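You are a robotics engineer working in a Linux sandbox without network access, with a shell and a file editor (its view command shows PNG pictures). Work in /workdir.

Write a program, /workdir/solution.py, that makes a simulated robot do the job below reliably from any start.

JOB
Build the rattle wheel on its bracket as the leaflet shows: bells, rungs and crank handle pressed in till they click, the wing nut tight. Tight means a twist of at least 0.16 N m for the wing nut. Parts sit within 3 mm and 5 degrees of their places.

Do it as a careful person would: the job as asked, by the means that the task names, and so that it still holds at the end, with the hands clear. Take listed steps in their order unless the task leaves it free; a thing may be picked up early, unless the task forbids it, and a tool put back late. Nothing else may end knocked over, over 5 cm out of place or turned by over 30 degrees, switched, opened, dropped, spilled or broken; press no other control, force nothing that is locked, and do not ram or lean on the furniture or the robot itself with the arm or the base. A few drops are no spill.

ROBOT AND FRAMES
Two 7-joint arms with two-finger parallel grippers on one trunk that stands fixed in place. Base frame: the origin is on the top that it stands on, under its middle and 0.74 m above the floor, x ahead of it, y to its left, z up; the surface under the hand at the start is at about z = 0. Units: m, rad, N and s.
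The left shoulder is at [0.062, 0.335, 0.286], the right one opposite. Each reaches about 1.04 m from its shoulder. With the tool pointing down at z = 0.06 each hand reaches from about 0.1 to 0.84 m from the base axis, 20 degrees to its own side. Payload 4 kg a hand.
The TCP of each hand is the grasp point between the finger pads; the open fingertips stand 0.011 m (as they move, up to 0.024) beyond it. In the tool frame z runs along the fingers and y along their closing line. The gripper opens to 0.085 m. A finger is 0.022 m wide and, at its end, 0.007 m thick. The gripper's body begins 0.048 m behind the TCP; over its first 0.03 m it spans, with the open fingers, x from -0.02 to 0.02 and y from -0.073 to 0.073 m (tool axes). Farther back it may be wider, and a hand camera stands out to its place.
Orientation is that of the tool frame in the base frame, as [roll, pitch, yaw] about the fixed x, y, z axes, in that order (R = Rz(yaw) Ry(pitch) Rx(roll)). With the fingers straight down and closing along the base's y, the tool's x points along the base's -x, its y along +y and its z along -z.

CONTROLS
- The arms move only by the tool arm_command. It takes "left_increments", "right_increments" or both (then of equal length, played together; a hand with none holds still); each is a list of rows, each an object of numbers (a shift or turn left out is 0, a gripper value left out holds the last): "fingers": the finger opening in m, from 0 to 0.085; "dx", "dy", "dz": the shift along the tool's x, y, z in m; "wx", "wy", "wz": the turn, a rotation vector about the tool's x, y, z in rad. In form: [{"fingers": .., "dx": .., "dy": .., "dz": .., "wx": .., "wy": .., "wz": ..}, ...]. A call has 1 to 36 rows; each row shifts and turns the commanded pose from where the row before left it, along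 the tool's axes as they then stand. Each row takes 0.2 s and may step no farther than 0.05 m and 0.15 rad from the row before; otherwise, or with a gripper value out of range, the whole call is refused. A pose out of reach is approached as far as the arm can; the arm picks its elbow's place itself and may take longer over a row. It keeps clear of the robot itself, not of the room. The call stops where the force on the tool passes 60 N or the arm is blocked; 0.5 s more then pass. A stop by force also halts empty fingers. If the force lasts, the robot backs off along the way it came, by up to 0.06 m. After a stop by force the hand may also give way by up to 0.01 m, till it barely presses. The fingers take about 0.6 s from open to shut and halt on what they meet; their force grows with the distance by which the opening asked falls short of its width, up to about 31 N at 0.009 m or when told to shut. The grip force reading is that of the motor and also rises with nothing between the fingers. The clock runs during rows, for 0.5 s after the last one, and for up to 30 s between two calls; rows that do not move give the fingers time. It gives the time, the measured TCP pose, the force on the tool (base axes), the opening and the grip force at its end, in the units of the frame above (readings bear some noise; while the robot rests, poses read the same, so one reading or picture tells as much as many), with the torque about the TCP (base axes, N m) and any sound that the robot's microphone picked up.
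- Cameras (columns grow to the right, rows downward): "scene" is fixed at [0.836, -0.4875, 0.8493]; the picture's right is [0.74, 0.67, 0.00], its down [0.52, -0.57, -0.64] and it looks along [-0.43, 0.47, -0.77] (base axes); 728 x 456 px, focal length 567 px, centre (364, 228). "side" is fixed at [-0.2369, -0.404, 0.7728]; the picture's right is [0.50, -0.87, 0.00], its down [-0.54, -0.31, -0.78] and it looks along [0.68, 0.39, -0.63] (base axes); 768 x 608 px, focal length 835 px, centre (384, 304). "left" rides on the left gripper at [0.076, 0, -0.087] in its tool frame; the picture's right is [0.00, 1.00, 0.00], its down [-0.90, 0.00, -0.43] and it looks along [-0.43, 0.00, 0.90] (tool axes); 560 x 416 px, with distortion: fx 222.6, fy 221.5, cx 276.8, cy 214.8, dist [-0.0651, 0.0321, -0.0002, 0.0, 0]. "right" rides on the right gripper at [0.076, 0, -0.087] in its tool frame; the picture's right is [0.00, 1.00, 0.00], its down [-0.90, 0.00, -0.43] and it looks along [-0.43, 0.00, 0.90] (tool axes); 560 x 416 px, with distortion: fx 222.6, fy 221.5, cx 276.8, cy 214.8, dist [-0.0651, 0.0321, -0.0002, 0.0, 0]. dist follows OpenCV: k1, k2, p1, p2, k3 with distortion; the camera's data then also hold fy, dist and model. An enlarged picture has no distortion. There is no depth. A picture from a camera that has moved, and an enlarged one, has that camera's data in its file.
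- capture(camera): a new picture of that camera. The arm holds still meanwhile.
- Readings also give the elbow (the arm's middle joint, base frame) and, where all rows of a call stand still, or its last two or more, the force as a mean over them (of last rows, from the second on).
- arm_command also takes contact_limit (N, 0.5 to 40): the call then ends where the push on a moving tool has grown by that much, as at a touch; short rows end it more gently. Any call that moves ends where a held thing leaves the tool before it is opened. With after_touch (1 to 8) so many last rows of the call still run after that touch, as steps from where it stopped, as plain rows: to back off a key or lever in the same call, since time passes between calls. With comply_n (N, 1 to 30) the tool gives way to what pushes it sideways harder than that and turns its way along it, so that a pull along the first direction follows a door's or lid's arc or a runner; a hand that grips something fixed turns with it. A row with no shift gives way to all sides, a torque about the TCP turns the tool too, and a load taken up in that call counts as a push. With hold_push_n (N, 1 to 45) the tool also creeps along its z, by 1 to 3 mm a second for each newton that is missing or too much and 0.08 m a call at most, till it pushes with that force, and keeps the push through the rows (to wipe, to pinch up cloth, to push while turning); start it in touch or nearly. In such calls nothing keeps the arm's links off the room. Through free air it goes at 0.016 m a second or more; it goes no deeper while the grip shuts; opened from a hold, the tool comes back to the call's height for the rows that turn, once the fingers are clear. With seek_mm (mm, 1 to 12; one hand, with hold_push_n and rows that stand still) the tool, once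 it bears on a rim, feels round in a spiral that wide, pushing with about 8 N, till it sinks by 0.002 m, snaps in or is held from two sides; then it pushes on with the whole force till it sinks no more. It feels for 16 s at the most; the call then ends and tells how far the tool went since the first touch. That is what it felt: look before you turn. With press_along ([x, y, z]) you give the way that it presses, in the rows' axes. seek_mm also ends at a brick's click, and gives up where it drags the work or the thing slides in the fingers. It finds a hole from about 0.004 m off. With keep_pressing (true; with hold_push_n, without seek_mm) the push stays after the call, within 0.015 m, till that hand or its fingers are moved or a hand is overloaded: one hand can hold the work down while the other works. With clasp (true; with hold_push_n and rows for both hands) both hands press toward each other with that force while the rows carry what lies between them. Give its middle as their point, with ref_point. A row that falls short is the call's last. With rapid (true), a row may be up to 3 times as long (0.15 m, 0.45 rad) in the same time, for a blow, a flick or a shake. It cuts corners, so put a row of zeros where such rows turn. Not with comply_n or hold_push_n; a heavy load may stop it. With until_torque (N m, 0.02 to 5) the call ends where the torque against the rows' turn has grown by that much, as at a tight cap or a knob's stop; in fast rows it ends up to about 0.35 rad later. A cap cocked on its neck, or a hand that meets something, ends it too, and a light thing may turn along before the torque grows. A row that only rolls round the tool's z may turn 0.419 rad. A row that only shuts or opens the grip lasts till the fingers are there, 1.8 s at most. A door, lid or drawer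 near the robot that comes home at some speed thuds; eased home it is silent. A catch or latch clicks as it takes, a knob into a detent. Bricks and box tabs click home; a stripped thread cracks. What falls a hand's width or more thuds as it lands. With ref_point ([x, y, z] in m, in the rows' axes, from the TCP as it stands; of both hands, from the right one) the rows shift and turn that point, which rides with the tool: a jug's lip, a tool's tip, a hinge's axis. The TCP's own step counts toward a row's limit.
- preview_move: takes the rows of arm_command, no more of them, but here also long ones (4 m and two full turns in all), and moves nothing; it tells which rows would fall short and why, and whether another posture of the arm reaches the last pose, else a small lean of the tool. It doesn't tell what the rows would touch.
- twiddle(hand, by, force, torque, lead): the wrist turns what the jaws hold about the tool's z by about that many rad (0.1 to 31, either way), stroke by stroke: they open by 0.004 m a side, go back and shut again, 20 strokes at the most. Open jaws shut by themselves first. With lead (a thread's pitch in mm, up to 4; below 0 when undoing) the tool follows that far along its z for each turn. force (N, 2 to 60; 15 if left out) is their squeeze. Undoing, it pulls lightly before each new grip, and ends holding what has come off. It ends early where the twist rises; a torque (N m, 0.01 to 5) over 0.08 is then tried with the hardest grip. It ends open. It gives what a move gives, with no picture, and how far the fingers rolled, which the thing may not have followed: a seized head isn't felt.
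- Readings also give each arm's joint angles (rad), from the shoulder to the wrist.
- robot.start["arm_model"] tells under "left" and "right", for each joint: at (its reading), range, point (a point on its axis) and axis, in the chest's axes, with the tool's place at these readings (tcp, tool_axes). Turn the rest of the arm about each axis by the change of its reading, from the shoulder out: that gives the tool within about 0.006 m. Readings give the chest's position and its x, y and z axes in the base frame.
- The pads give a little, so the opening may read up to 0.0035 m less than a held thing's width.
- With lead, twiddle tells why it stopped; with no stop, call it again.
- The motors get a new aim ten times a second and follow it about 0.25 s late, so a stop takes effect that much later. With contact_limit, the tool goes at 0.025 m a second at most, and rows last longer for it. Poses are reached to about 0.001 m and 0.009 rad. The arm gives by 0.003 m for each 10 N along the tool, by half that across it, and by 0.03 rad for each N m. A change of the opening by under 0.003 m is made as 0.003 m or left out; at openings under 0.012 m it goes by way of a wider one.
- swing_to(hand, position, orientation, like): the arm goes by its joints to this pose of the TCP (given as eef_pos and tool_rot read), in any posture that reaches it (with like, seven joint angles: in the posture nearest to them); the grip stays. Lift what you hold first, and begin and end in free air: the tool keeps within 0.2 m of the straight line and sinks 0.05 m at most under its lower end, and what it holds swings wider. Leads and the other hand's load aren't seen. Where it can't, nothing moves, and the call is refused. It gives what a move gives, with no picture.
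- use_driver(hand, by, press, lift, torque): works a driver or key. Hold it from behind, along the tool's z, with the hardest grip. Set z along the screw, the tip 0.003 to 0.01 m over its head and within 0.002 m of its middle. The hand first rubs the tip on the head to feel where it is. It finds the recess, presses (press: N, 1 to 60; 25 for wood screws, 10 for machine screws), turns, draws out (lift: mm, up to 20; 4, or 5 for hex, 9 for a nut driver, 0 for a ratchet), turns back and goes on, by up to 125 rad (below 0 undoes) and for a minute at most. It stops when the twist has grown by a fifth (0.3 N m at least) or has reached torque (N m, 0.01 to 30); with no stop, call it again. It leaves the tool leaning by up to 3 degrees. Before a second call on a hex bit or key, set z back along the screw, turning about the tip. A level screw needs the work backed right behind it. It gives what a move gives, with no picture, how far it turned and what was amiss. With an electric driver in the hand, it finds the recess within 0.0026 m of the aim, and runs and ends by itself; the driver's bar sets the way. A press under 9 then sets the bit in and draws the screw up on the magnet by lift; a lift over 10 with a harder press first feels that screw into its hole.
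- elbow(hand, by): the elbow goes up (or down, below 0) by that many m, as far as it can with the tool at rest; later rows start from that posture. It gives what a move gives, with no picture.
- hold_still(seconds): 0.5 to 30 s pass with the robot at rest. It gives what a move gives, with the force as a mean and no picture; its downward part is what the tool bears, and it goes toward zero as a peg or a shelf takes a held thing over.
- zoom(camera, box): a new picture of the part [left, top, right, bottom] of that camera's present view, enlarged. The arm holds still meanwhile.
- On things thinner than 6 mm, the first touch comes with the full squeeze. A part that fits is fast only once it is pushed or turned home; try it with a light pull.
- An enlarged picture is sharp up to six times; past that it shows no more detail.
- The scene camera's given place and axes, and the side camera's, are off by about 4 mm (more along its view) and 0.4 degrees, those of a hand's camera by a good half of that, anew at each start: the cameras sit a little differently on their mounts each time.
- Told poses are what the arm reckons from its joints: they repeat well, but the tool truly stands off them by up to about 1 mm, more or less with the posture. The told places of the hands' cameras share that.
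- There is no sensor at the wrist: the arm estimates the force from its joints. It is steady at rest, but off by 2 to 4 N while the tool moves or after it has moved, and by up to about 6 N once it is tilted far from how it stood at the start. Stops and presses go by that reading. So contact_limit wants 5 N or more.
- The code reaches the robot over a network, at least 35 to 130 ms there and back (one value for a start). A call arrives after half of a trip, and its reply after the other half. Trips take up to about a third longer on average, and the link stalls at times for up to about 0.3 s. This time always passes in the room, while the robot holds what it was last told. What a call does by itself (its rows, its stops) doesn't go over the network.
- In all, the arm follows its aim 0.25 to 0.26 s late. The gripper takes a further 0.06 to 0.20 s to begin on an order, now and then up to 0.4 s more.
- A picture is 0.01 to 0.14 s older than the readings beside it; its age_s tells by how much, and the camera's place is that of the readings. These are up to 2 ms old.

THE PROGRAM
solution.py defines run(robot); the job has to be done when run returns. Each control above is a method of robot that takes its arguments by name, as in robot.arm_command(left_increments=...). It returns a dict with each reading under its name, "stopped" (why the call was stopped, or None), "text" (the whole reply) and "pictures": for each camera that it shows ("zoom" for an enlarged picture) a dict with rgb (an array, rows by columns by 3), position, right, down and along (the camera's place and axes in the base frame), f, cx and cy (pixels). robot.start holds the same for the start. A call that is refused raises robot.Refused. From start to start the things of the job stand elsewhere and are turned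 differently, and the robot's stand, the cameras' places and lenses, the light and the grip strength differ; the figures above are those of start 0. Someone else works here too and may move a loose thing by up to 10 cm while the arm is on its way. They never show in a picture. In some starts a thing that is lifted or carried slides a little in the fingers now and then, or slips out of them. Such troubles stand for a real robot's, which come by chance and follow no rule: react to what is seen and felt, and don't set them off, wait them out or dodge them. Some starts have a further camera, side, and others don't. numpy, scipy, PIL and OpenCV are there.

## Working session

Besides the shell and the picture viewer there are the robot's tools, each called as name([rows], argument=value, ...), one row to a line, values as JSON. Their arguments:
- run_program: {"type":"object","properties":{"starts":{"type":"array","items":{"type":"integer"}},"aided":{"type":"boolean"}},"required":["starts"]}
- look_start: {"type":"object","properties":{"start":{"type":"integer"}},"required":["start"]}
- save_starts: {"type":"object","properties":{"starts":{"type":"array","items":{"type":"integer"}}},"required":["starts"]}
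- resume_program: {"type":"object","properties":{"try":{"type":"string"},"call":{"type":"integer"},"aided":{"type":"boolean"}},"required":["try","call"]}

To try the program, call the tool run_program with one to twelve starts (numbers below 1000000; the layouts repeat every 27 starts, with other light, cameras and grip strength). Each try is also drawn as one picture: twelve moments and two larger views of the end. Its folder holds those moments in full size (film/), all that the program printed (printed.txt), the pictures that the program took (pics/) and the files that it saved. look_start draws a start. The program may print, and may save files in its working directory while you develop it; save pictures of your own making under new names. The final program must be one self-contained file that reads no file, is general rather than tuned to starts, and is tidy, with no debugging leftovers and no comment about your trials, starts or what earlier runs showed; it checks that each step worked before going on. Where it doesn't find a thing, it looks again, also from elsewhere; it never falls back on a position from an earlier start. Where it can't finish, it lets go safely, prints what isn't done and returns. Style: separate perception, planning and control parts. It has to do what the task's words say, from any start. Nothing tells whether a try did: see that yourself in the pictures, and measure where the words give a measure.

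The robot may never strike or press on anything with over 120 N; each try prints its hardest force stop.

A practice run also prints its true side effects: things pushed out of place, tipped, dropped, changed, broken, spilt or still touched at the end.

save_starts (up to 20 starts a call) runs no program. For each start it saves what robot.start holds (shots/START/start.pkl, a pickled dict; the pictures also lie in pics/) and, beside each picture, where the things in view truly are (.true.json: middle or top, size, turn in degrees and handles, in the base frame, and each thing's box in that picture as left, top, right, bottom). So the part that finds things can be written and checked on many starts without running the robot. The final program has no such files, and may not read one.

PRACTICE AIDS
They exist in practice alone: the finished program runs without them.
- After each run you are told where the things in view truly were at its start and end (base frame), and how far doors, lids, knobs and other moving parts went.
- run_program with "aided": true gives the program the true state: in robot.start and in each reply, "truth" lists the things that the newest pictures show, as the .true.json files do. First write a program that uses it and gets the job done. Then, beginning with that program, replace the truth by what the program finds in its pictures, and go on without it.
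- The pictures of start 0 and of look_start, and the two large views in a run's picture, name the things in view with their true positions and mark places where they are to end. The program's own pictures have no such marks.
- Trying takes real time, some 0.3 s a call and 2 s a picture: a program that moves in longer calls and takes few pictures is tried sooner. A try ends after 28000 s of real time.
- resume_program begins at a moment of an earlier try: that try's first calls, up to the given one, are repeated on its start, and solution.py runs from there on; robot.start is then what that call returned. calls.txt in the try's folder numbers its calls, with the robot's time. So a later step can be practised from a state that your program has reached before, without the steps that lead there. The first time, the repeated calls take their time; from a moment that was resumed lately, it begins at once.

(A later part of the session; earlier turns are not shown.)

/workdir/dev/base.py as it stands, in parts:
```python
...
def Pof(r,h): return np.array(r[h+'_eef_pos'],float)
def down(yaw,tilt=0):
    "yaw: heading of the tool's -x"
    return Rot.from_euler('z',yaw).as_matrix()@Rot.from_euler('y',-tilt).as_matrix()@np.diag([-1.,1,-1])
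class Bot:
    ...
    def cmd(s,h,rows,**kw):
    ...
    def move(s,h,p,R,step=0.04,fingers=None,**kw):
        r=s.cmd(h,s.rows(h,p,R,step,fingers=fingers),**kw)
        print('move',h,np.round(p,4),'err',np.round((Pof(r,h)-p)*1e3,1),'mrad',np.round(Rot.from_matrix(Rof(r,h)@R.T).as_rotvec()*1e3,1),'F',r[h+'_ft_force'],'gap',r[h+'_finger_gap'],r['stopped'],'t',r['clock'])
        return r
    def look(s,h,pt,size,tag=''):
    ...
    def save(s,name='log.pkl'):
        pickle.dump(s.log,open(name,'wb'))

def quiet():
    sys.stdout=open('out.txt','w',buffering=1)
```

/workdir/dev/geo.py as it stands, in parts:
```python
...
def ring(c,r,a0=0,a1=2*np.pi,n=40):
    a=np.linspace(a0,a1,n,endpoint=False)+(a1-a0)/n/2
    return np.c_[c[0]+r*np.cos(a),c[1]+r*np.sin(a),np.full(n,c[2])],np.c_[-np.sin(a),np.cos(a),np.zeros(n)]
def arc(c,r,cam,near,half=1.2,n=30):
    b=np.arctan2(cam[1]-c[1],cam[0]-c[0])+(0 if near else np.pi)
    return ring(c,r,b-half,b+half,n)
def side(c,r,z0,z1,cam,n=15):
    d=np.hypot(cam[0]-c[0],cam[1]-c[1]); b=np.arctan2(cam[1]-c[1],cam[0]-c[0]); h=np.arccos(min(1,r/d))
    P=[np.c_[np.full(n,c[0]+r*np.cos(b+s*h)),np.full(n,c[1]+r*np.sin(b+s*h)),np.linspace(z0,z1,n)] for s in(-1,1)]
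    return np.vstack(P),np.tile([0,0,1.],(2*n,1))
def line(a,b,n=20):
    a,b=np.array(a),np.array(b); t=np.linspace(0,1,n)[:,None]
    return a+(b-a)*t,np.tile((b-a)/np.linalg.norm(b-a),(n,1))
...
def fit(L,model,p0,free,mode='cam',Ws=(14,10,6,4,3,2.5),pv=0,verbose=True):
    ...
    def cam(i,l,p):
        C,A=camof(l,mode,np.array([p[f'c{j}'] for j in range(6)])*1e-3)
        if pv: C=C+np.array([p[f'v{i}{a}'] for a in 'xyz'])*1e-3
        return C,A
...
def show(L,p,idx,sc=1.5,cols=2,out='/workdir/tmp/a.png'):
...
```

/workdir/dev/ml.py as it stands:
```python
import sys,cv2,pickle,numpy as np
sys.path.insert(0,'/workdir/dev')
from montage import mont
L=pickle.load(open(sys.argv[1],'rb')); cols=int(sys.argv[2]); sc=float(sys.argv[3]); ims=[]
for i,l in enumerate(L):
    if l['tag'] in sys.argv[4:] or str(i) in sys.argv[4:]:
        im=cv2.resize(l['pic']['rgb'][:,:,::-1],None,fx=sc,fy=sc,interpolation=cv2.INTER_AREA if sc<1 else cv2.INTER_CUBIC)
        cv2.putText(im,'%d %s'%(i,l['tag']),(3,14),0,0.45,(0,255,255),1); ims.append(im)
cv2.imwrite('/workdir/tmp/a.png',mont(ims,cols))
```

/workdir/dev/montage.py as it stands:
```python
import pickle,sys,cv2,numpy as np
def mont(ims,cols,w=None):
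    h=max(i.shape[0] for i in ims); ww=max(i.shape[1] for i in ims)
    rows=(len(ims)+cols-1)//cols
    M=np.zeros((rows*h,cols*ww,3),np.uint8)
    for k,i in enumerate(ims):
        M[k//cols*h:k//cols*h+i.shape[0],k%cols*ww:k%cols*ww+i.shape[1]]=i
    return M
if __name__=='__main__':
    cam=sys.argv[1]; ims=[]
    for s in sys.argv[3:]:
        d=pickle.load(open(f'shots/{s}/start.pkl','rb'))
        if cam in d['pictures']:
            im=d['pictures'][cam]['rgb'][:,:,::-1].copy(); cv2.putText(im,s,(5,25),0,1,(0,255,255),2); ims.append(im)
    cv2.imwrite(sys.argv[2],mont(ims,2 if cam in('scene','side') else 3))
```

View /workdir/tmp/b.png

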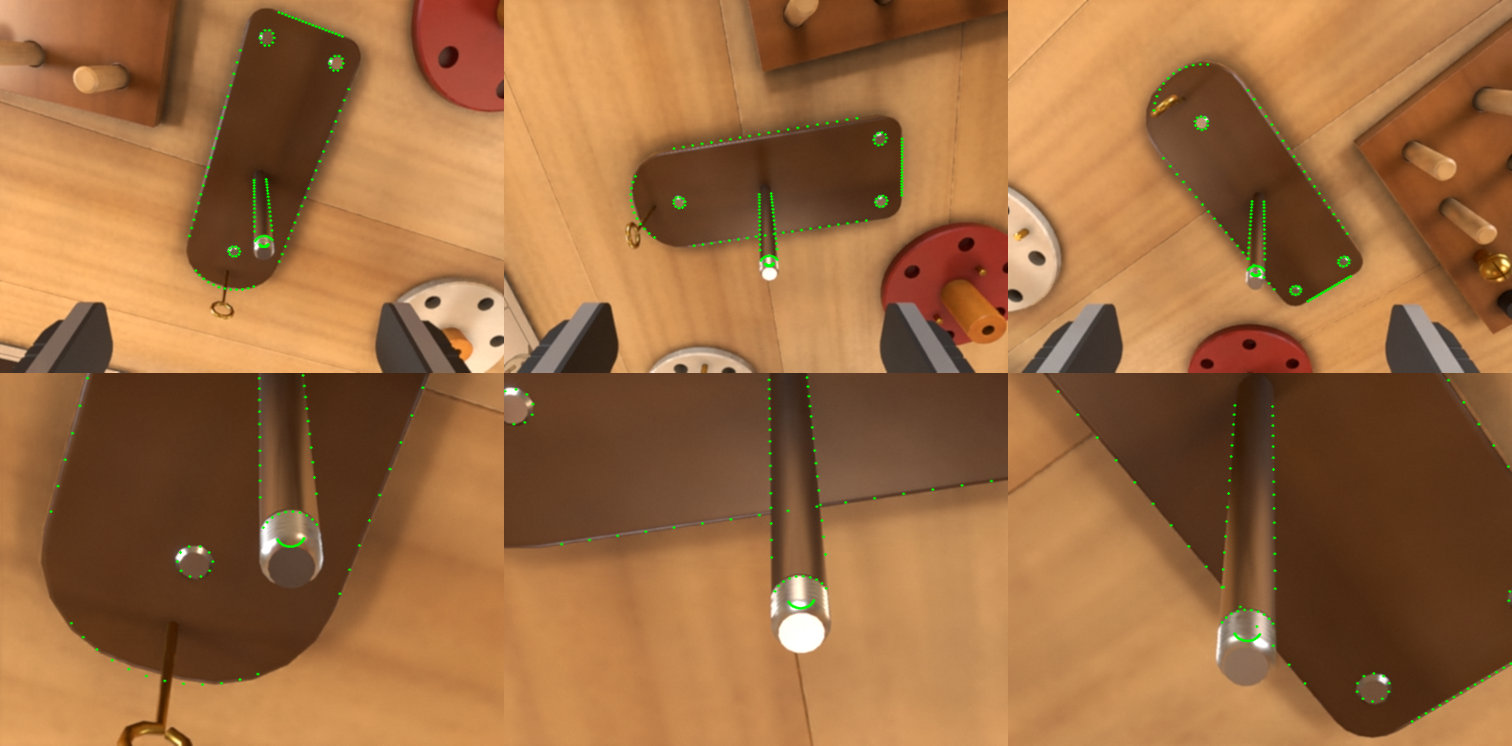

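```bash
cd /workdir/dev; cat > g4.py <<'E'
from geo import *
LL=pickle.load(open('/workdir/runs/005_start0/log.pkl','rb'))
cal=dict(c0=0.6,c1=2.6,c2=1.5)
C='c0 c1 c2 c3 c4 c5'.split()
def lathe(c,prof,cam,n=8):
    prof=np.array(prof,float); D=np.hypot(cam[0]-c[0],cam[1]-c[1]); b=np.arctan2(cam[1]-c[1],cam[0]-c[0]); H=cam[2]-c[2]; E=[]; ph=[]
    for (r0,z0),(r1,z1) in zip(prof[:-1],prof[1:]):
        nr,nz=z1-z0,r0-r1
        cc=(nr*r0+nz*(z0-H))/(nr*D) if abs(nr)>1e-6 else (-2 if nz>0 else 2)
        f=np.arccos(np.clip(cc,-1,1)); ph.append(f)
        if abs(cc)<1:
            for s in(-1,1):
                u=np.array([np.cos(b+s*f),np.sin(b+s*f)]); a=np.r_[u*r0,z0]+c; e=np.r_[u*r1,z1]+c
                E.append(line(a+(e-a)*.15,e-(e-a)*.15,n if np.hypot(nr,nz)>6 else 2))
    for i in range(len(ph)-1):
        if ph[i+1]>ph[i]+.02:
            for s in(-1,1): E.append(ring(c+[0,0,prof[i+1,1]],prof[i+1,0],b+s*ph[i],b+s*ph[i+1],max(1,int((ph[i+1]-ph[i])*8))))
    return E
def sel(tag): return [l for l in LL if l['tag']==tag]
def washer(p,cam,l):
    c=np.array([p['x'],p['y'],p['z']])
    return [ring(c,p['rb'],n=24),arc(c-[0,0,.4],p['r'],cam,False,1.3),arc(c-[0,0,p['h']-.4],p['r'],cam,True,1.3)]
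out=[]
L=sel('nylon washer'); p=fit(L,washer,dict(x=561,y=-164,z=32,rb=4.5,r=12,h=6,**cal),['x','y'],'tool',Ws=(20,14,8,5))
p=fit(L,washer,p,'x y z rb r h c0 c1 c2'.split(),'tool',Ws=(6,4,3,3)); out+=[(L[0],p['_uv'][0]),(L[-1],p['_uv'][-1])]
cal={k:p[k] for k in C}
L=sel('axle spacer'); p=fit(L,washer,dict(x=511,y=-167,z=34,rb=4.5,r=10,h=14,**cal),['x','y'],'tool',Ws=(20,14,8,5))
p=fit(L,washer,p,'x y z rb r h'.split(),'tool',Ws=(6,4,3,3)); out+=[(L[0],p['_uv'][0]),(L[-1],p['_uv'][-1])]
L=sel('wing nut'); p=fit(L,washer,dict(x=611,y=-161,z=29,rb=4,r=8.5,h=9,**cal),['x','y'],'tool',Ws=(20,14,8,5))
p=fit(L,washer,p,'x y z rb r h'.split(),'tool',Ws=(6,4,3,3)); out+=[(L[0],p['_uv'][0]),(L[-1],p['_uv'][-1])]
def rung(p,cam,l):
    c=np.array([p['x'],p['y'],0]); return [side(c,p['r'],24,p['z']-3,cam),ring(c+[0,0,p['z']],p['rt'],n=20),arc(c+[0,0,p['zh']],p['rh'],cam,True,1.5)]
L=sel('spool rung'); p=fit(L,rung,dict(x=504,y=-68,z=69,rt=4.8,r=6,zh=20,rh=7,**cal),['x','y'],'tool',Ws=(14,8,5))
p=fit(L,rung,p,'x y z rt r zh rh'.split(),'tool',Ws=(4,3,3)); out+=[(L[0],p['_uv'][0]),(L[-1],p['_uv'][-1])]
BELL=[(6,0),(6,9),(4.5,10),(9,15),(10,18),(9.2,22),(7,25.2),(3.8,27.3),(0,28)]
CR=[(7.5,0),(7.5,10),(6.5,13),(9.5,20),(9.5,26),(8,29),(6,30),(0,30)]
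for tag,prof,x,y in(('brass bell',BELL,508,-117),('crank handle',CR,608,-111)):
    L=sel(tag); m=lambda p,cam,l: lathe(np.array([p['x'],p['y'],20]),prof,cam)
    import geo
    p=fit(L,lambda p,cam,l: [ (e[0]-[x,y,0]+[p['x'],p['y'],0],e[1]) for e in lathe(np.array([x,y,20]),prof,cam)],dict(x=x,y=y,**cal),['x','y'],'tool',Ws=(10,6,4))
    out+=[(L[0],p['_uv'][0]),(L[-1],p['_uv'][-1])]
show([o[0] for o in out],{'_uv':[o[1] for o in out]},range(len(out)),0.75,4)
E
python3 g4.py
```

```text
tool med res 1.601 x=560.43 y=-164.56
tool med res 0.435 x=560.49 y=-164.24 z=32.85 rb=4.36 r=11.88 h=6.10 c0=-0.59 c1=2.40 c2=4.12
tool med res 1.746 x=510.51 y=-167.71
tool med res 0.629 x=510.64 y=-167.45 z=34.76 rb=4.38 r=9.81 h=14.01
tool med res 2.229 x=610.08 y=-161.53
tool med res 0.938 x=610.27 y=-160.90 z=30.92 rb=4.25 r=8.89 h=10.12
tool med res 1.211 x=504.19 y=-67.84
tool med res 0.464 x=504.17 y=-67.72 z=69.71 rt=4.60 r=6.01 zh=20.74 rh=7.04
tool med res 1.712 x=507.51 y=-117.37
tool med res 1.491 x=607.54 y=-110.88
```

View /workdir/tmp/a.png

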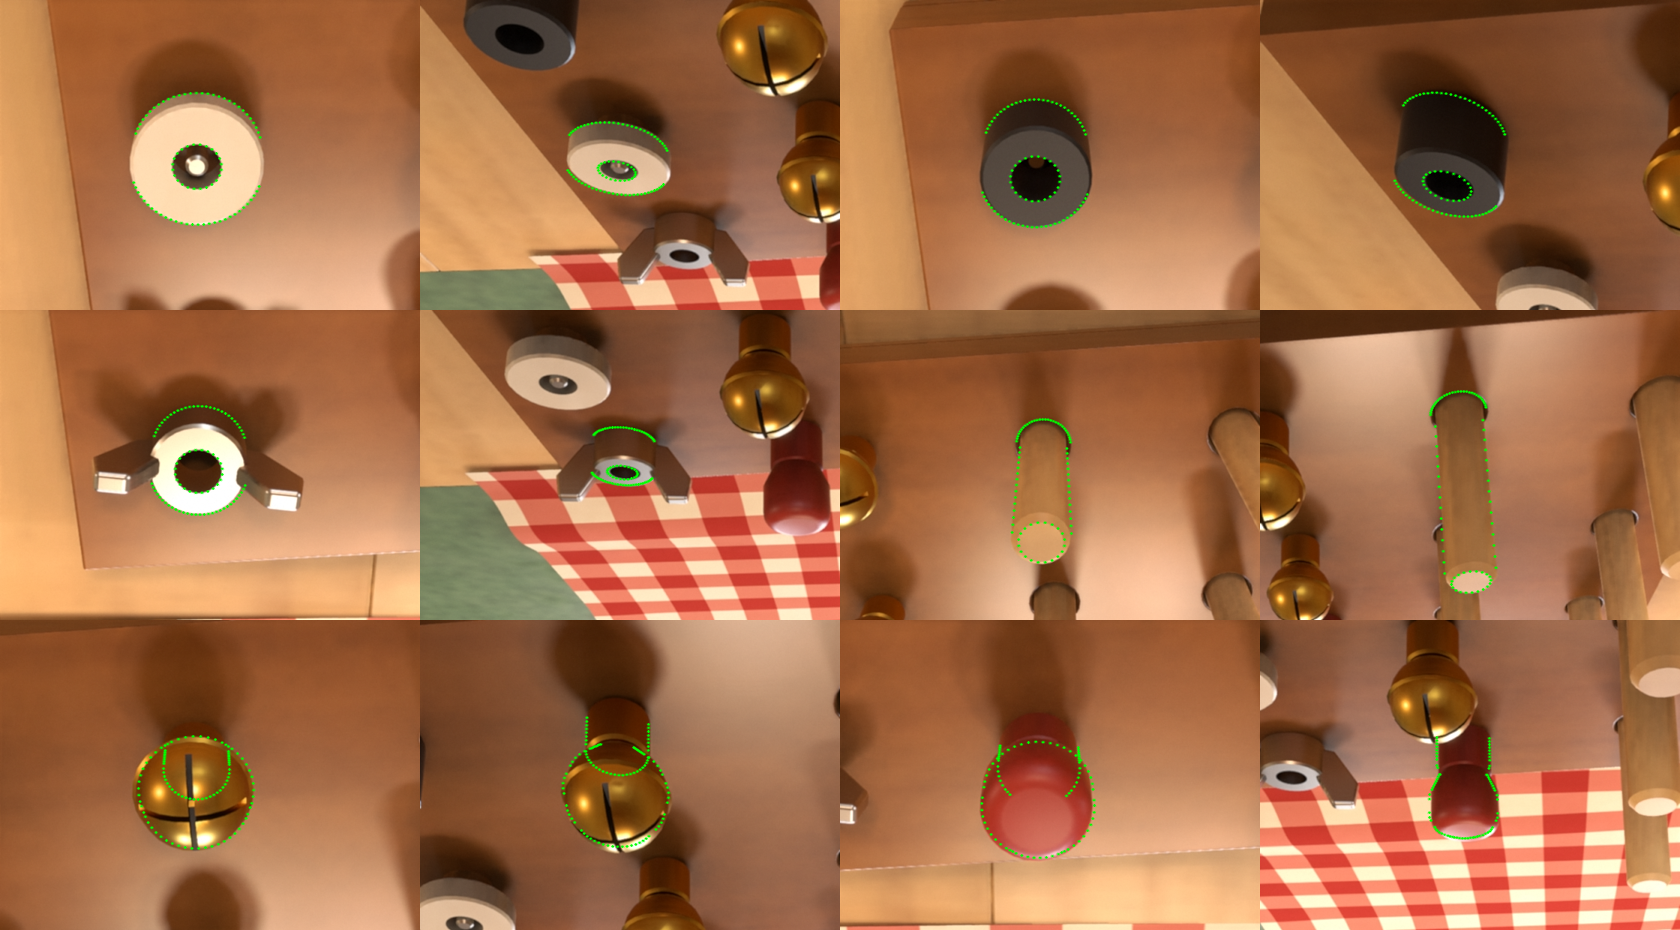

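```bash
cd /workdir; cat >> dev/base.py <<'E'
TIP=0.024
def brief(b,h,tag):
    r=b.last; extra=[l for l in r['text'].split('\n') if not l.startswith(('left','right_','right joints','chest','clock'))]
    print('%-10s'%tag,np.round(Pof(r,h)*1e3,1),'F',r[h+'_ft_force'],'T',r[h+'_torque'],'gap',r[h+'_finger_gap'],r[h+'_grip_force'],'t',r['clock'],r['stopped'] or '',extra)
def go(b,h,p,R,fingers=None,step=0.04,tag='go',**kw):
    rows=b.rows(h,np.array(p,float),R,step,fingers=fingers)
    while len(rows)>34: b.cmd(h,rows[:34],**kw); rows=rows[34:]
    b.cmd(h,rows+[dict(dz=0.)]*2,**kw); brief(b,h,tag)
def grip(b,h,g):
    b.cmd(h,[dict(fingers=g)]); brief(b,h,'grip')
def pick(b,h,xy,tipz,yaw,op,lift=0.19):
    R=down(yaw); p=b.c[h][0]
    go(b,h,[*xy,lift],R,op); go(b,h,[*xy,tipz+TIP+0.012],R); go(b,h,[*xy,tipz+TIP],R,step=0.004); grip(b,h,0.0)
    b.look(h,[*xy,tipz],0.07,'picked')
    go(b,h,[*xy,tipz+TIP+0.02],R,step=0.005); go(b,h,[*xy,lift],R)
E
cat > dev/x4.py <<'E'
def run(robot):
    quiet()
    b=Bot(robot); h='right'
    b.move('left',np.array([0.3,0.4,0.45]),down(-0.5))
    ax=np.array([0.3998,0.0144]); Y=-1.5
    # touch table
    go(b,h,[0.38,-0.22,0.05],down(Y),0.0)
    go(b,h,[0.38,-0.22,0.015],down(Y),step=0.002,contact_limit=6,tag='table')
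    b.cmd(h,[dict(dz=0.)]*3); brief(b,h,'rest')
    go(b,h,[0.38,-0.22,0.19],down(Y))
    pick(b,h,[0.5106,-0.1675],0.027,Y,0.035)
    go(b,h,[*ax,0.19],down(Y)); go(b,h,[*ax,0.131+0.007+TIP+0.006],down(Y)); b.look(h,[*ax,0.13],0.05,'over')
    for z in (0.160,0.155,0.14,0.12,0.10,0.092,0.086,0.08):
        go(b,h,[*ax,z],down(Y),step=0.003,contact_limit=8,tag='down')
        if b.last['stopped']: break
    b.look(h,[*ax,0.08],0.1,'down')
    grip(b,h,0.035); go(b,h,[*ax,0.19],down(Y)); b.look(h,[*ax,0.05],0.15,'spacer')
    pick(b,h,[0.2878,-0.12525],0.043,Y,0.045,0.22)
    go(b,h,[*ax,0.22],down(Y)); go(b,h,[*ax,0.131+0.043+TIP+0.006],down(Y)); b.look(h,[*ax,0.14],0.15,'over')
    for z in (0.196,0.19,0.17,0.14,0.11,0.09):
        go(b,h,[*ax,z],down(Y),step=0.003,contact_limit=8,tag='down')
        if b.last['stopped']: break
    grip(b,h,0.045); go(b,h,[*ax,0.19],down(Y)); b.look(h,[*ax,0.05],0.15,'hub')
    print('STAGE hub')
    a=np.radians(114.2+30)
    for k,xy in enumerate(([0.5075,-0.1175],[0.5574,-0.1142])):
        aa=a+k*np.pi; t=ax+0.026*np.array([np.cos(aa),np.sin(aa)]); yaw=(aa+np.pi)%(2*np.pi)-2*np.pi
        print('yaw',yaw)
        pick(b,h,xy,0.031,Y,0.035)
        go(b,h,[*t,0.19],down(yaw)); go(b,h,[*t,0.042+0.008+0.011+TIP+0.006],down(yaw),contact_limit=8); b.look(h,[*t,0.055],0.06,'over')
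        go(b,h,[*t,0.07],down(yaw),step=0.002,contact_limit=6,tag='touch')
        for i in range(12):
            b.cmd(h,[dict(dz=0.0015),dict(dz=0.)]); brief(b,h,'push')
            if b.last[h+'_ft_force'][2]>40 or b.last['stopped']: break
        b.look(h,[*t,0.055],0.06,'pushed')
        go(b,h,Pof(b.last,h),down(yaw))
        grip(b,h,0.03); go(b,h,[*t,0.19],down(yaw)); b.look(h,[*ax,0.05],0.15,'bell')
    b.save()
E
cat dev/base.py dev/x4.py > solution.py
```

```text
(no output)
```

run_program(starts=[0], aided=true)

```text
start 0: the program ran to its end; ended at 149 s after 100 calls; force stops 0; side effects: none; picture: runs/006_start0/film.png
truly, at the start (base frame, m): axle spacer middle [0.511, -0.167, 0.027], turned -86.0 degrees; hub disc middle [0.288, -0.125, 0.029], turned 114.0 degrees; cover disc middle [0.199, 0.105, 0.013], turned -44.0 degrees; nylon washer middle [0.561, -0.164, 0.029], turned -86.0 degrees; spool rung middle [0.504, -0.068, 0.037], turned -86.0 degrees; spool rung middle [0.501, -0.018, 0.037], turned -86.0 degrees; spool rung middle [0.554, -0.064, 0.037], turned -86.0 degrees; spool rung middle [0.551, -0.014, 0.037], turned -86.0 degrees; spool rung middle [0.604, -0.061, 0.037], turned -86.0 degrees; spool rung middle [0.601, -0.011, 0.037], turned -86.0 degrees; brass bell middle [0.508, -0.117, 0.034], turned -86.0 degrees; brass bell middle [0.558, -0.114, 0.034], turned -86.0 degrees; crank handle middle [0.608, -0.111, 0.035], turned -86.0 degrees; wing nut middle [0.611, -0.161, 0.03], turned 84.0 degrees; rattle wheel leaflet middle [0.433, 0.333, 0.133], turned 0.0 degrees; parts holder middle [0.556, -0.089, 0.016], turned 4.0 degrees
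truly, at the end (base frame, m): axle spacer middle [0.4, 0.015, 0.023], turned -80.0 degrees; hub disc middle [0.272, -0.191, 0.029], turned 116.0 degrees; cover disc middle [0.199, 0.105, 0.013], turned -44.0 degrees; nylon washer middle [0.561, -0.164, 0.029], turned -86.0 degrees; spool rung middle [0.504, -0.068, 0.037], turned -86.0 degrees; spool rung middle [0.501, -0.018, 0.037], turned -86.0 degrees; spool rung middle [0.554, -0.064, 0.037], turned -86.0 degrees; spool rung middle [0.551, -0.014, 0.037], turned -86.0 degrees; spool rung middle [0.604, -0.061, 0.037], turned -86.0 degrees; spool rung middle [0.601, -0.011, 0.037], turned -86.0 degrees; brass bell middle [0.38, 0.03, 0.03], turned -55.0 degrees; brass bell middle [0.42, 0.001, 0.03], turned 144.0 degrees; crank handle middle [0.608, -0.111, 0.035], turned -86.0 degrees; wing nut middle [0.611, -0.161, 0.03], turned 84.0 degrees; parts holder middle [0.556, -0.089, 0.016], turned 4.0 degrees; rattle wheel leaflet middle [0.433, 0.333, 0.133], turned 0.0 degrees
```

```bash
cd /workdir; d=$(ls -d runs/* | tail -1); grep -v '^go' $d/out.txt | cut -c1-260;  python3 dev/ml.py $d/log.pkl 5 0.6 $(seq 0 30)
```

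```text
move left [0.3  0.4  0.45] err [ 0.1  0.1 -0.7] mrad [-4.9  2.7 -1.6] F [0.3, -0.4, 0.0] gap 0.0852 None t 5.4
table      [ 380.3 -220.3   23.5] F [-0.1, -0.2, 0.7] T [0.18, -0.16, 0.1] gap 0.0 25.1 t 12.6 stopped in row 17 (right hand): the force on the tool changed by as much as was asked; the commanded pose now lies on the row's line, as far along as the tool got ["
rest       [ 380.3 -220.2   23.5] F [-0.2, -0.2, 0.3] T [0.19, -0.17, 0.09] gap 0.0 24.8 t 13.8  []
grip       [ 510.7 -166.9   50.5] F [0.1, 0.7, -1.2] T [0.08, -0.12, -0.01] gap 0.0188 30.9 t 22.2  []
down       [399.4  14.3 160.3] F [0.8, 0.6, 0.9] T [0.13, -0.03, -0.01] gap 0.0188 30.7 t 31.1  []
down       [399.4  14.4 155.1] F [1.4, 0.1, 1.5] T [0.1, -0.07, 0.01] gap 0.0188 30.9 t 32.5  []
down       [399.8  14.5 140.8] F [3.4, 1.7, 2.1] T [0.18, -0.01, -0.06] gap 0.0188 30.8 t 34.5  []
down       [399.4  14.8 120.5] F [3.8, 1.5, 0.9] T [0.22, 0.1, 0.02] gap 0.0188 30.6 t 37.0  []
down       [399.6  14.5 100.6] F [2.5, 2.8, 0.5] T [0.14, -0.11, -0.02] gap 0.0188 30.6 t 39.4  []
down       [399.7  14.6  91.9] F [2.4, 1.9, 0.1] T [0.14, -0.05, -0.09] gap 0.0188 31.3 t 41.0  []
down       [399.6  14.6  85.5] F [3.1, 1.9, 0.6] T [0.1, -0.06, -0.04] gap 0.0188 31.2 t 42.6  []
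down       [399.3  14.9  81.2] F [2.5, 2.4, 4.7] T [-0.03, -0.02, -0.04] gap 0.0188 30.6 t 44.0  []
grip       [399.1  14.8  81.2] F [0.6, 0.5, 0.8] T [0.08, -0.09, 0.02] gap 0.0352 0.0 t 45.5  []
grip       [ 287.1 -125.7   66.8] F [0.8, -0.6, -0.5] T [0.11, -0.05, 0.05] gap 0.0 23.0 t 53.9  []
down       [399.2  14.4 196. ] F [1.7, 1.1, -1.1] T [0.09, 0.12, -0.07] gap 0.0 22.6 t 62.8  []
down       [399.3  14.4 189.6] F [2.4, 0.9, -0.8] T [-0.02, 0.25, 0.11] gap 0.0 22.9 t 64.4  []
down       [399.4  14.5 169.4] F [0.5, 0.7, -0.4] T [0.05, -0.01, -0.03] gap 0.0 22.6 t 66.8  []
down       [399.5  14.2 153.1] F [0.9, 0.8, 1.5] T [-0.06, 0.18, -0.04] gap 0.0 22.8 t 69.1 stopped in row 8 (right hand): the force on the tool changed by as much as was asked; the commanded pose now lies on the row's line, as far along as the tool got ["stop
grip       [399.4  14.4 153.2] F [1.3, 0.6, 0.1] T [-0.11, 0.2, -0.09] gap 0.0452 0.1 t 70.3  []
STAGE hub
yaw -0.6248278722139702
grip       [ 507.  -116.9   55.1] F [0.5, -0.3, -1.4] T [0.2, 0.01, -0.16] gap 0.02 30.8 t 78.6  []
touch      [378.5  30.   69.8] F [1.3, 1.6, -0.7] T [-0.06, 0.06, 0.11] gap 0.0196 30.9 t 93.0  []
push       [378.4  29.8  68.9] F [1.0, 1.2, -0.6] T [-0.06, 0.03, 0.09] gap 0.0196 31.0 t 94.0  []
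push       [378.5  30.1  66.7] F [1.1, 1.6, 0.1] T [-0.13, 0.03, 0.02] gap 0.0196 30.8 t 95.0  []
push       [378.5  30.   65.5] F [1.6, 1.2, 0.1] T [-0.12, 0.04, 0.0] gap 0.0196 30.3 t 96.0  []
push       [378.5  30.1  63.3] F [1.7, 1.4, -0.5] T [-0.06, 0.08, 0.06] gap 0.0196 31.0 t 97.0  []
push       [378.5  30.1  62.2] F [1.2, 1.8, -0.3] T [-0.18, 0.08, -0.08] gap 0.0196 30.7 t 98.1  []
push       [378.4  30.   61.3] F [1.2, 1.5, -0.7] T [-0.11, 0.06, -0.06] gap 0.0196 31.0 t 99.1  []
push       [378.4  29.9  59.2] F [1.7, 0.9, -0.9] T [0.09, 0.25, 0.11] gap 0.0196 31.4 t 100.1  []
push       [378.4  29.8  58.3] F [1.7, 0.9, -0.6] T [0.02, 0.19, -0.02] gap 0.0196 30.8 t 101.1  []
push       [378.5  29.8  55.8] F [1.7, 1.3, -0.3] T [-0.03, 0.1, -0.05] gap 0.0196 30.7 t 102.1  []
push       [378.2  29.7  54.8] F [1.7, 1.8, -0.3] T [-0.01, 0.06, -0.02] gap 0.0196 31.0 t 103.1  []
push       [378.4  29.9  53.8] F [1.4, 1.8, -0.2] T [-0.06, 0.04, 0.06] gap 0.0196 30.9 t 104.1  []
push       [378.6  30.2  51.3] F [1.8, 1.3, 0.1] T [0.01, 0.19, 0.06] gap 0.0196 30.9 t 105.1  []
grip       [378.5  30.2  51.4] F [1.8, 1.3, 0.2] T [0.0, 0.2, 0.06] gap 0.03 0.2 t 107.5  []
yaw -3.7664205258037633
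grip       [ 557.1 -113.5   55. ] F [0.8, 0.6, 0.2] T [0.07, -0.06, -0.04] gap 0.02 30.2 t 116.4  []
touch      [4.208e+02 2.000e-01 6.960e+01] F [0.5, 0.1, 0.5] T [0.07, 0.1, -0.13] gap 0.02 30.7 t 132.9  []
push       [4.208e+02 2.000e-01 6.870e+01] F [0.6, -0.2, 0.3] T [0.1, 0.01, -0.06] gap 0.02 30.7 t 133.9  []
push       [ 4.206e+02 -2.000e-01  6.750e+01] F [0.8, -0.1, 0.4] T [0.14, 0.06, -0.04] gap 0.02 30.8 t 134.9  []
push       [ 4.207e+02 -4.000e-01  6.490e+01] F [1.2, 0.7, 0.4] T [0.0, -0.02, -0.13] gap 0.02 31.1 t 135.9  []
push       [ 4.206e+02 -2.000e-01  6.390e+01] F [1.7, 0.6, 0.1] T [-0.04, 0.2, -0.05] gap 0.02 31.1 t 137.0  []
push       [ 4.204e+02 -2.000e-01  6.260e+01] F [1.7, 0.5, 0.2] T [-0.09, 0.11, -0.07] gap 0.02 30.7 t 138.0  []
push       [4.206e+02 1.000e-01 6.120e+01] F [1.7, 0.5, 0.2] T [0.07, 0.13, -0.02] gap 0.02 30.8 t 139.0  []
push       [420.5  -0.   58.8] F [1.8, 0.6, 0.1] T [0.04, 0.04, 0.02] gap 0.02 30.9 t 140.0  []
push       [420.7   0.   57.8] F [1.8, -0.1, 0.1] T [0.09, 0.14, 0.01] gap 0.02 30.8 t 141.0  []
push       [4.206e+02 1.000e-01 5.670e+01] F [1.8, -0.1, 0.1] T [0.04, 0.23, -0.04] gap 0.02 30.6 t 142.0  []
push       [ 4.205e+02 -2.000e-01  5.440e+01] F [1.8, -0.6, 0.1] T [0.05, 0.14, -0.12] gap 0.02 30.7 t 143.0  []
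push       [420.5  -0.   53.8] F [1.7, -0.3, -0.4] T [0.01, 0.09, -0.09] gap 0.02 31.1 t 144.0  []
push       [420.8   0.   52.1] F [1.7, -0.3, -0.4] T [0.06, 0.08, -0.12] gap 0.02 30.4 t 145.1  []
grip       [420.8   0.   52.2] F [1.7, -0.3, -0.3] T [0.06, 0.09, -0.1] gap 0.0304 0.1 t 147.4  []
```

View /workdir/tmp/a.png

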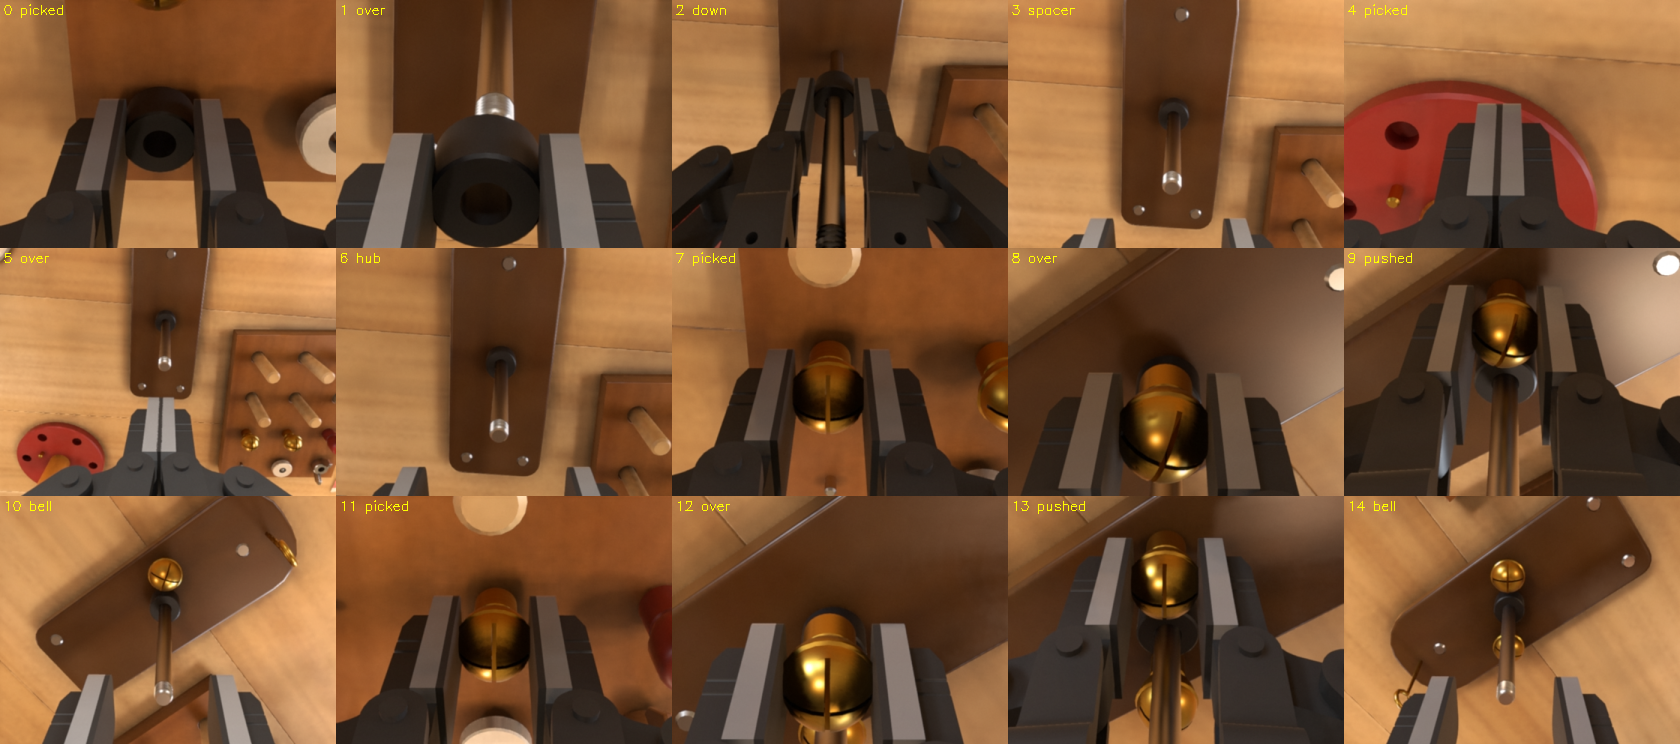

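```bash
cd /workdir; python3 - <<'E'
s=open('dev/base.py').read()
s=s.replace("""r['stopped'] or '',extra)""","""(r['stopped'] or '')[:90],[e for e in extra if not e.startswith('stopped')] or '')""")
s+='''
np.set_printoptions(suppress=True)
sys.path.insert(0,'/workdir/dev')
import geo
def discm(p,cam,l):
    c=np.array([p['x'],p['y'],p['z']]); E=[]
    for k in range(6):
        a=np.radians(p['yaw']+60*k); E.append(geo.ring(c+[44*np.cos(a),44*np.sin(a),0],p['rh'],n=24))
    E.append(geo.ring(c+[0,0,p['hb']],4.4,n=24))
    return E
def disc(b,h,name,c,yaw=None):
    r=b.look(h,c,0.15,name)
    t=[t for t in r['truth'] if t['name']==name][0]; hub=name[0]=='h'
    p=dict(x=t['centre'][0]*1e3,y=t['centre'][1]*1e3,z=t['foot_top_z'][0]*1e3+(12 if hub else 10),yaw=t['yaw'],rh=6.15 if hub else 6.6,hb=46 if hub else 16,c0=0.3,c1=2.5,c2=2.5)
    p=geo.fit([b.log[-1]],discm,p,'x y z yaw'.split(),'tool',Ws=(10,6,4,3))
    print(t)
    return np.array([p['x'],p['y']])*1e-3,np.radians(p['yaw'])
def push(b,h,n=12,lim=40):
    for i in range(n):
        b.cmd(h,[dict(dz=0.0015),dict(dz=0.)]); brief(b,h,'push')
        if b.last[h+'_ft_force'][2]>lim or b.last['stopped'] or 'click' in b.last['text']: break
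def wrap(y): return (y-0.3)%(2*np.pi)-2*np.pi+0.3
'''
open('dev/base.py','w').write(s)
s=open('dev/x4.py').read()
i=s.index("    # touch table"); j=s.index("    pick(b,h,[0.5106")
s=s[:i]+s[j:]
s=s.replace("for z in (0.160,0.155,0.14,0.12,0.10,0.092,0.086,0.08):","for z in (0.086,):").replace("for z in (0.196,0.19,0.17,0.14,0.11,0.09):","for z in (0.19,0.09):")
s=s.replace("    pick(b,h,[0.2878,-0.12525],0.043,Y,0.045,0.22)","""    xy=[0.2878,-0.12525]
    for i in range(3):
        go(b,h,[*xy,0.19-0.04*i],down(Y),0.085); xy,hy=disc(b,h,'hub disc',[*xy,0.02])
    pick(b,h,xy,0.043,Y,0.045,0.22)""")
s=s.replace("b.look(h,[*ax,0.05],0.15,'hub')","_,hy=disc(b,h,'hub disc',[*ax,0.05])")
s=s.replace("a=np.radians(114.2+30)","a=hy+np.pi/6").replace("yaw=(aa+np.pi)%(2*np.pi)-2*np.pi","yaw=wrap(aa+np.pi)")
i=s.index("        for i in range(12):"); j=s.index("        b.look(h,[*t,0.055],0.06,'pushed')")
s=s[:i]+"        push(b,h)\n"+s[j:]
s=s.replace("b.look(h,[*ax,0.05],0.15,'bell')","_,hy=disc(b,h,'hub disc',[*ax,0.05]); a=hy+np.pi/6")
s=s.replace("    b.save()","""    u=np.array([0.0499,0.0033]); v=np.array([-0.0033,0.0499])
    for k in range(6):
        xy=np.array([0.5041,-0.0677])+u*(k//2)+v*(k%2)
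        aa=hy+k*np.pi/3; t=ax+0.044*np.array([np.cos(aa),np.sin(aa)]); yaw=wrap(aa+np.pi)
        if yaw<-4.6: yaw+=np.pi
        print('STAGE rung',k,yaw)
        pick(b,h,xy,0.047,Y,0.03,0.21)
        go(b,h,[*t,0.21],down(yaw)); go(b,h,[*t,0.042+0.042+TIP+0.006],down(yaw),contact_limit=8); b.look(h,[*t,0.07],0.1,'over')
        go(b,h,[*t,0.09],down(yaw),step=0.002,contact_limit=6,tag='touch')
        push(b,h)
        b.look(h,[*t,0.07],0.1,'pushed')
        go(b,h,Pof(b.last,h),down(yaw))
        grip(b,h,0.025); go(b,h,[*t,0.21],down(yaw)); _,hy=disc(b,h,'hub disc',[*ax,0.05])
    b.save()""")
open('dev/x5.py','w').write(s)
E
cat dev/base.py dev/x5.py > solution.py
```

```text
(no output)
```

run_program(starts=[0], aided=true)

```text
start 0: the program ran to its end; ended at 366 s after 261 calls; force stops 0; side effects: none; picture: runs/007_start0/film.png
truly, at the start (base frame, m): axle spacer middle [0.511, -0.167, 0.027], turned -86.0 degrees; hub disc middle [0.288, -0.125, 0.029], turned 114.0 degrees; cover disc middle [0.199, 0.105, 0.013], turned -44.0 degrees; nylon washer middle [0.561, -0.164, 0.029], turned -86.0 degrees; spool rung middle [0.504, -0.068, 0.037], turned -86.0 degrees; spool rung middle [0.501, -0.018, 0.037], turned -86.0 degrees; spool rung middle [0.554, -0.064, 0.037], turned -86.0 degrees; spool rung middle [0.551, -0.014, 0.037], turned -86.0 degrees; spool rung middle [0.604, -0.061, 0.037], turned -86.0 degrees; spool rung middle [0.601, -0.011, 0.037], turned -86.0 degrees; brass bell middle [0.508, -0.117, 0.034], turned -86.0 degrees; brass bell middle [0.558, -0.114, 0.034], turned -86.0 degrees; crank handle middle [0.608, -0.111, 0.035], turned -86.0 degrees; wing nut middle [0.611, -0.161, 0.03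], turned 84.0 degrees; rattle wheel leaflet middle [0.433, 0.333, 0.133], turned 0.0 degrees; parts holder middle [0.556, -0.089, 0.016], turned 4.0 degrees
truly, at the end (base frame, m): axle spacer middle [0.4, 0.015, 0.023], turned -77.0 degrees; hub disc middle [0.4, 0.015, 0.059], turned 109.0 degrees; cover disc middle [0.199, 0.105, 0.013], turned -44.0 degrees; nylon washer middle [0.561, -0.164, 0.029], turned -86.0 degrees; spool rung middle [0.385, 0.056, 0.066], turned -69.0 degrees; spool rung middle [0.357, 0.023, 0.066], turned -11.0 degrees; spool rung middle [0.514, -0.053, 0.052], turned -106.0 degrees; spool rung middle [0.414, -0.027, 0.066], turned 89.0 degrees; spool rung middle [0.443, 0.006, 0.066], turned 168.0 degrees; spool rung middle [0.428, 0.048, 0.066], turned -130.0 degrees; brass bell middle [0.38, 0.032, 0.056], turned -52.0 degrees; brass bell middle [0.419, -0.002, 0.056], turned 138.0 degrees; crank handle middle [0.607, -0.111, 0.035], turned -86.0 degrees; wing nut middle [0.611, -0.161, 0.03], turned 84.0 degrees; parts holder middle [0.556, -0.089, 0.016], turned 4.0 degrees; rattle wheel leaflet middle [0.433, 0.333, 0.133], turned 0.0 degrees
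```

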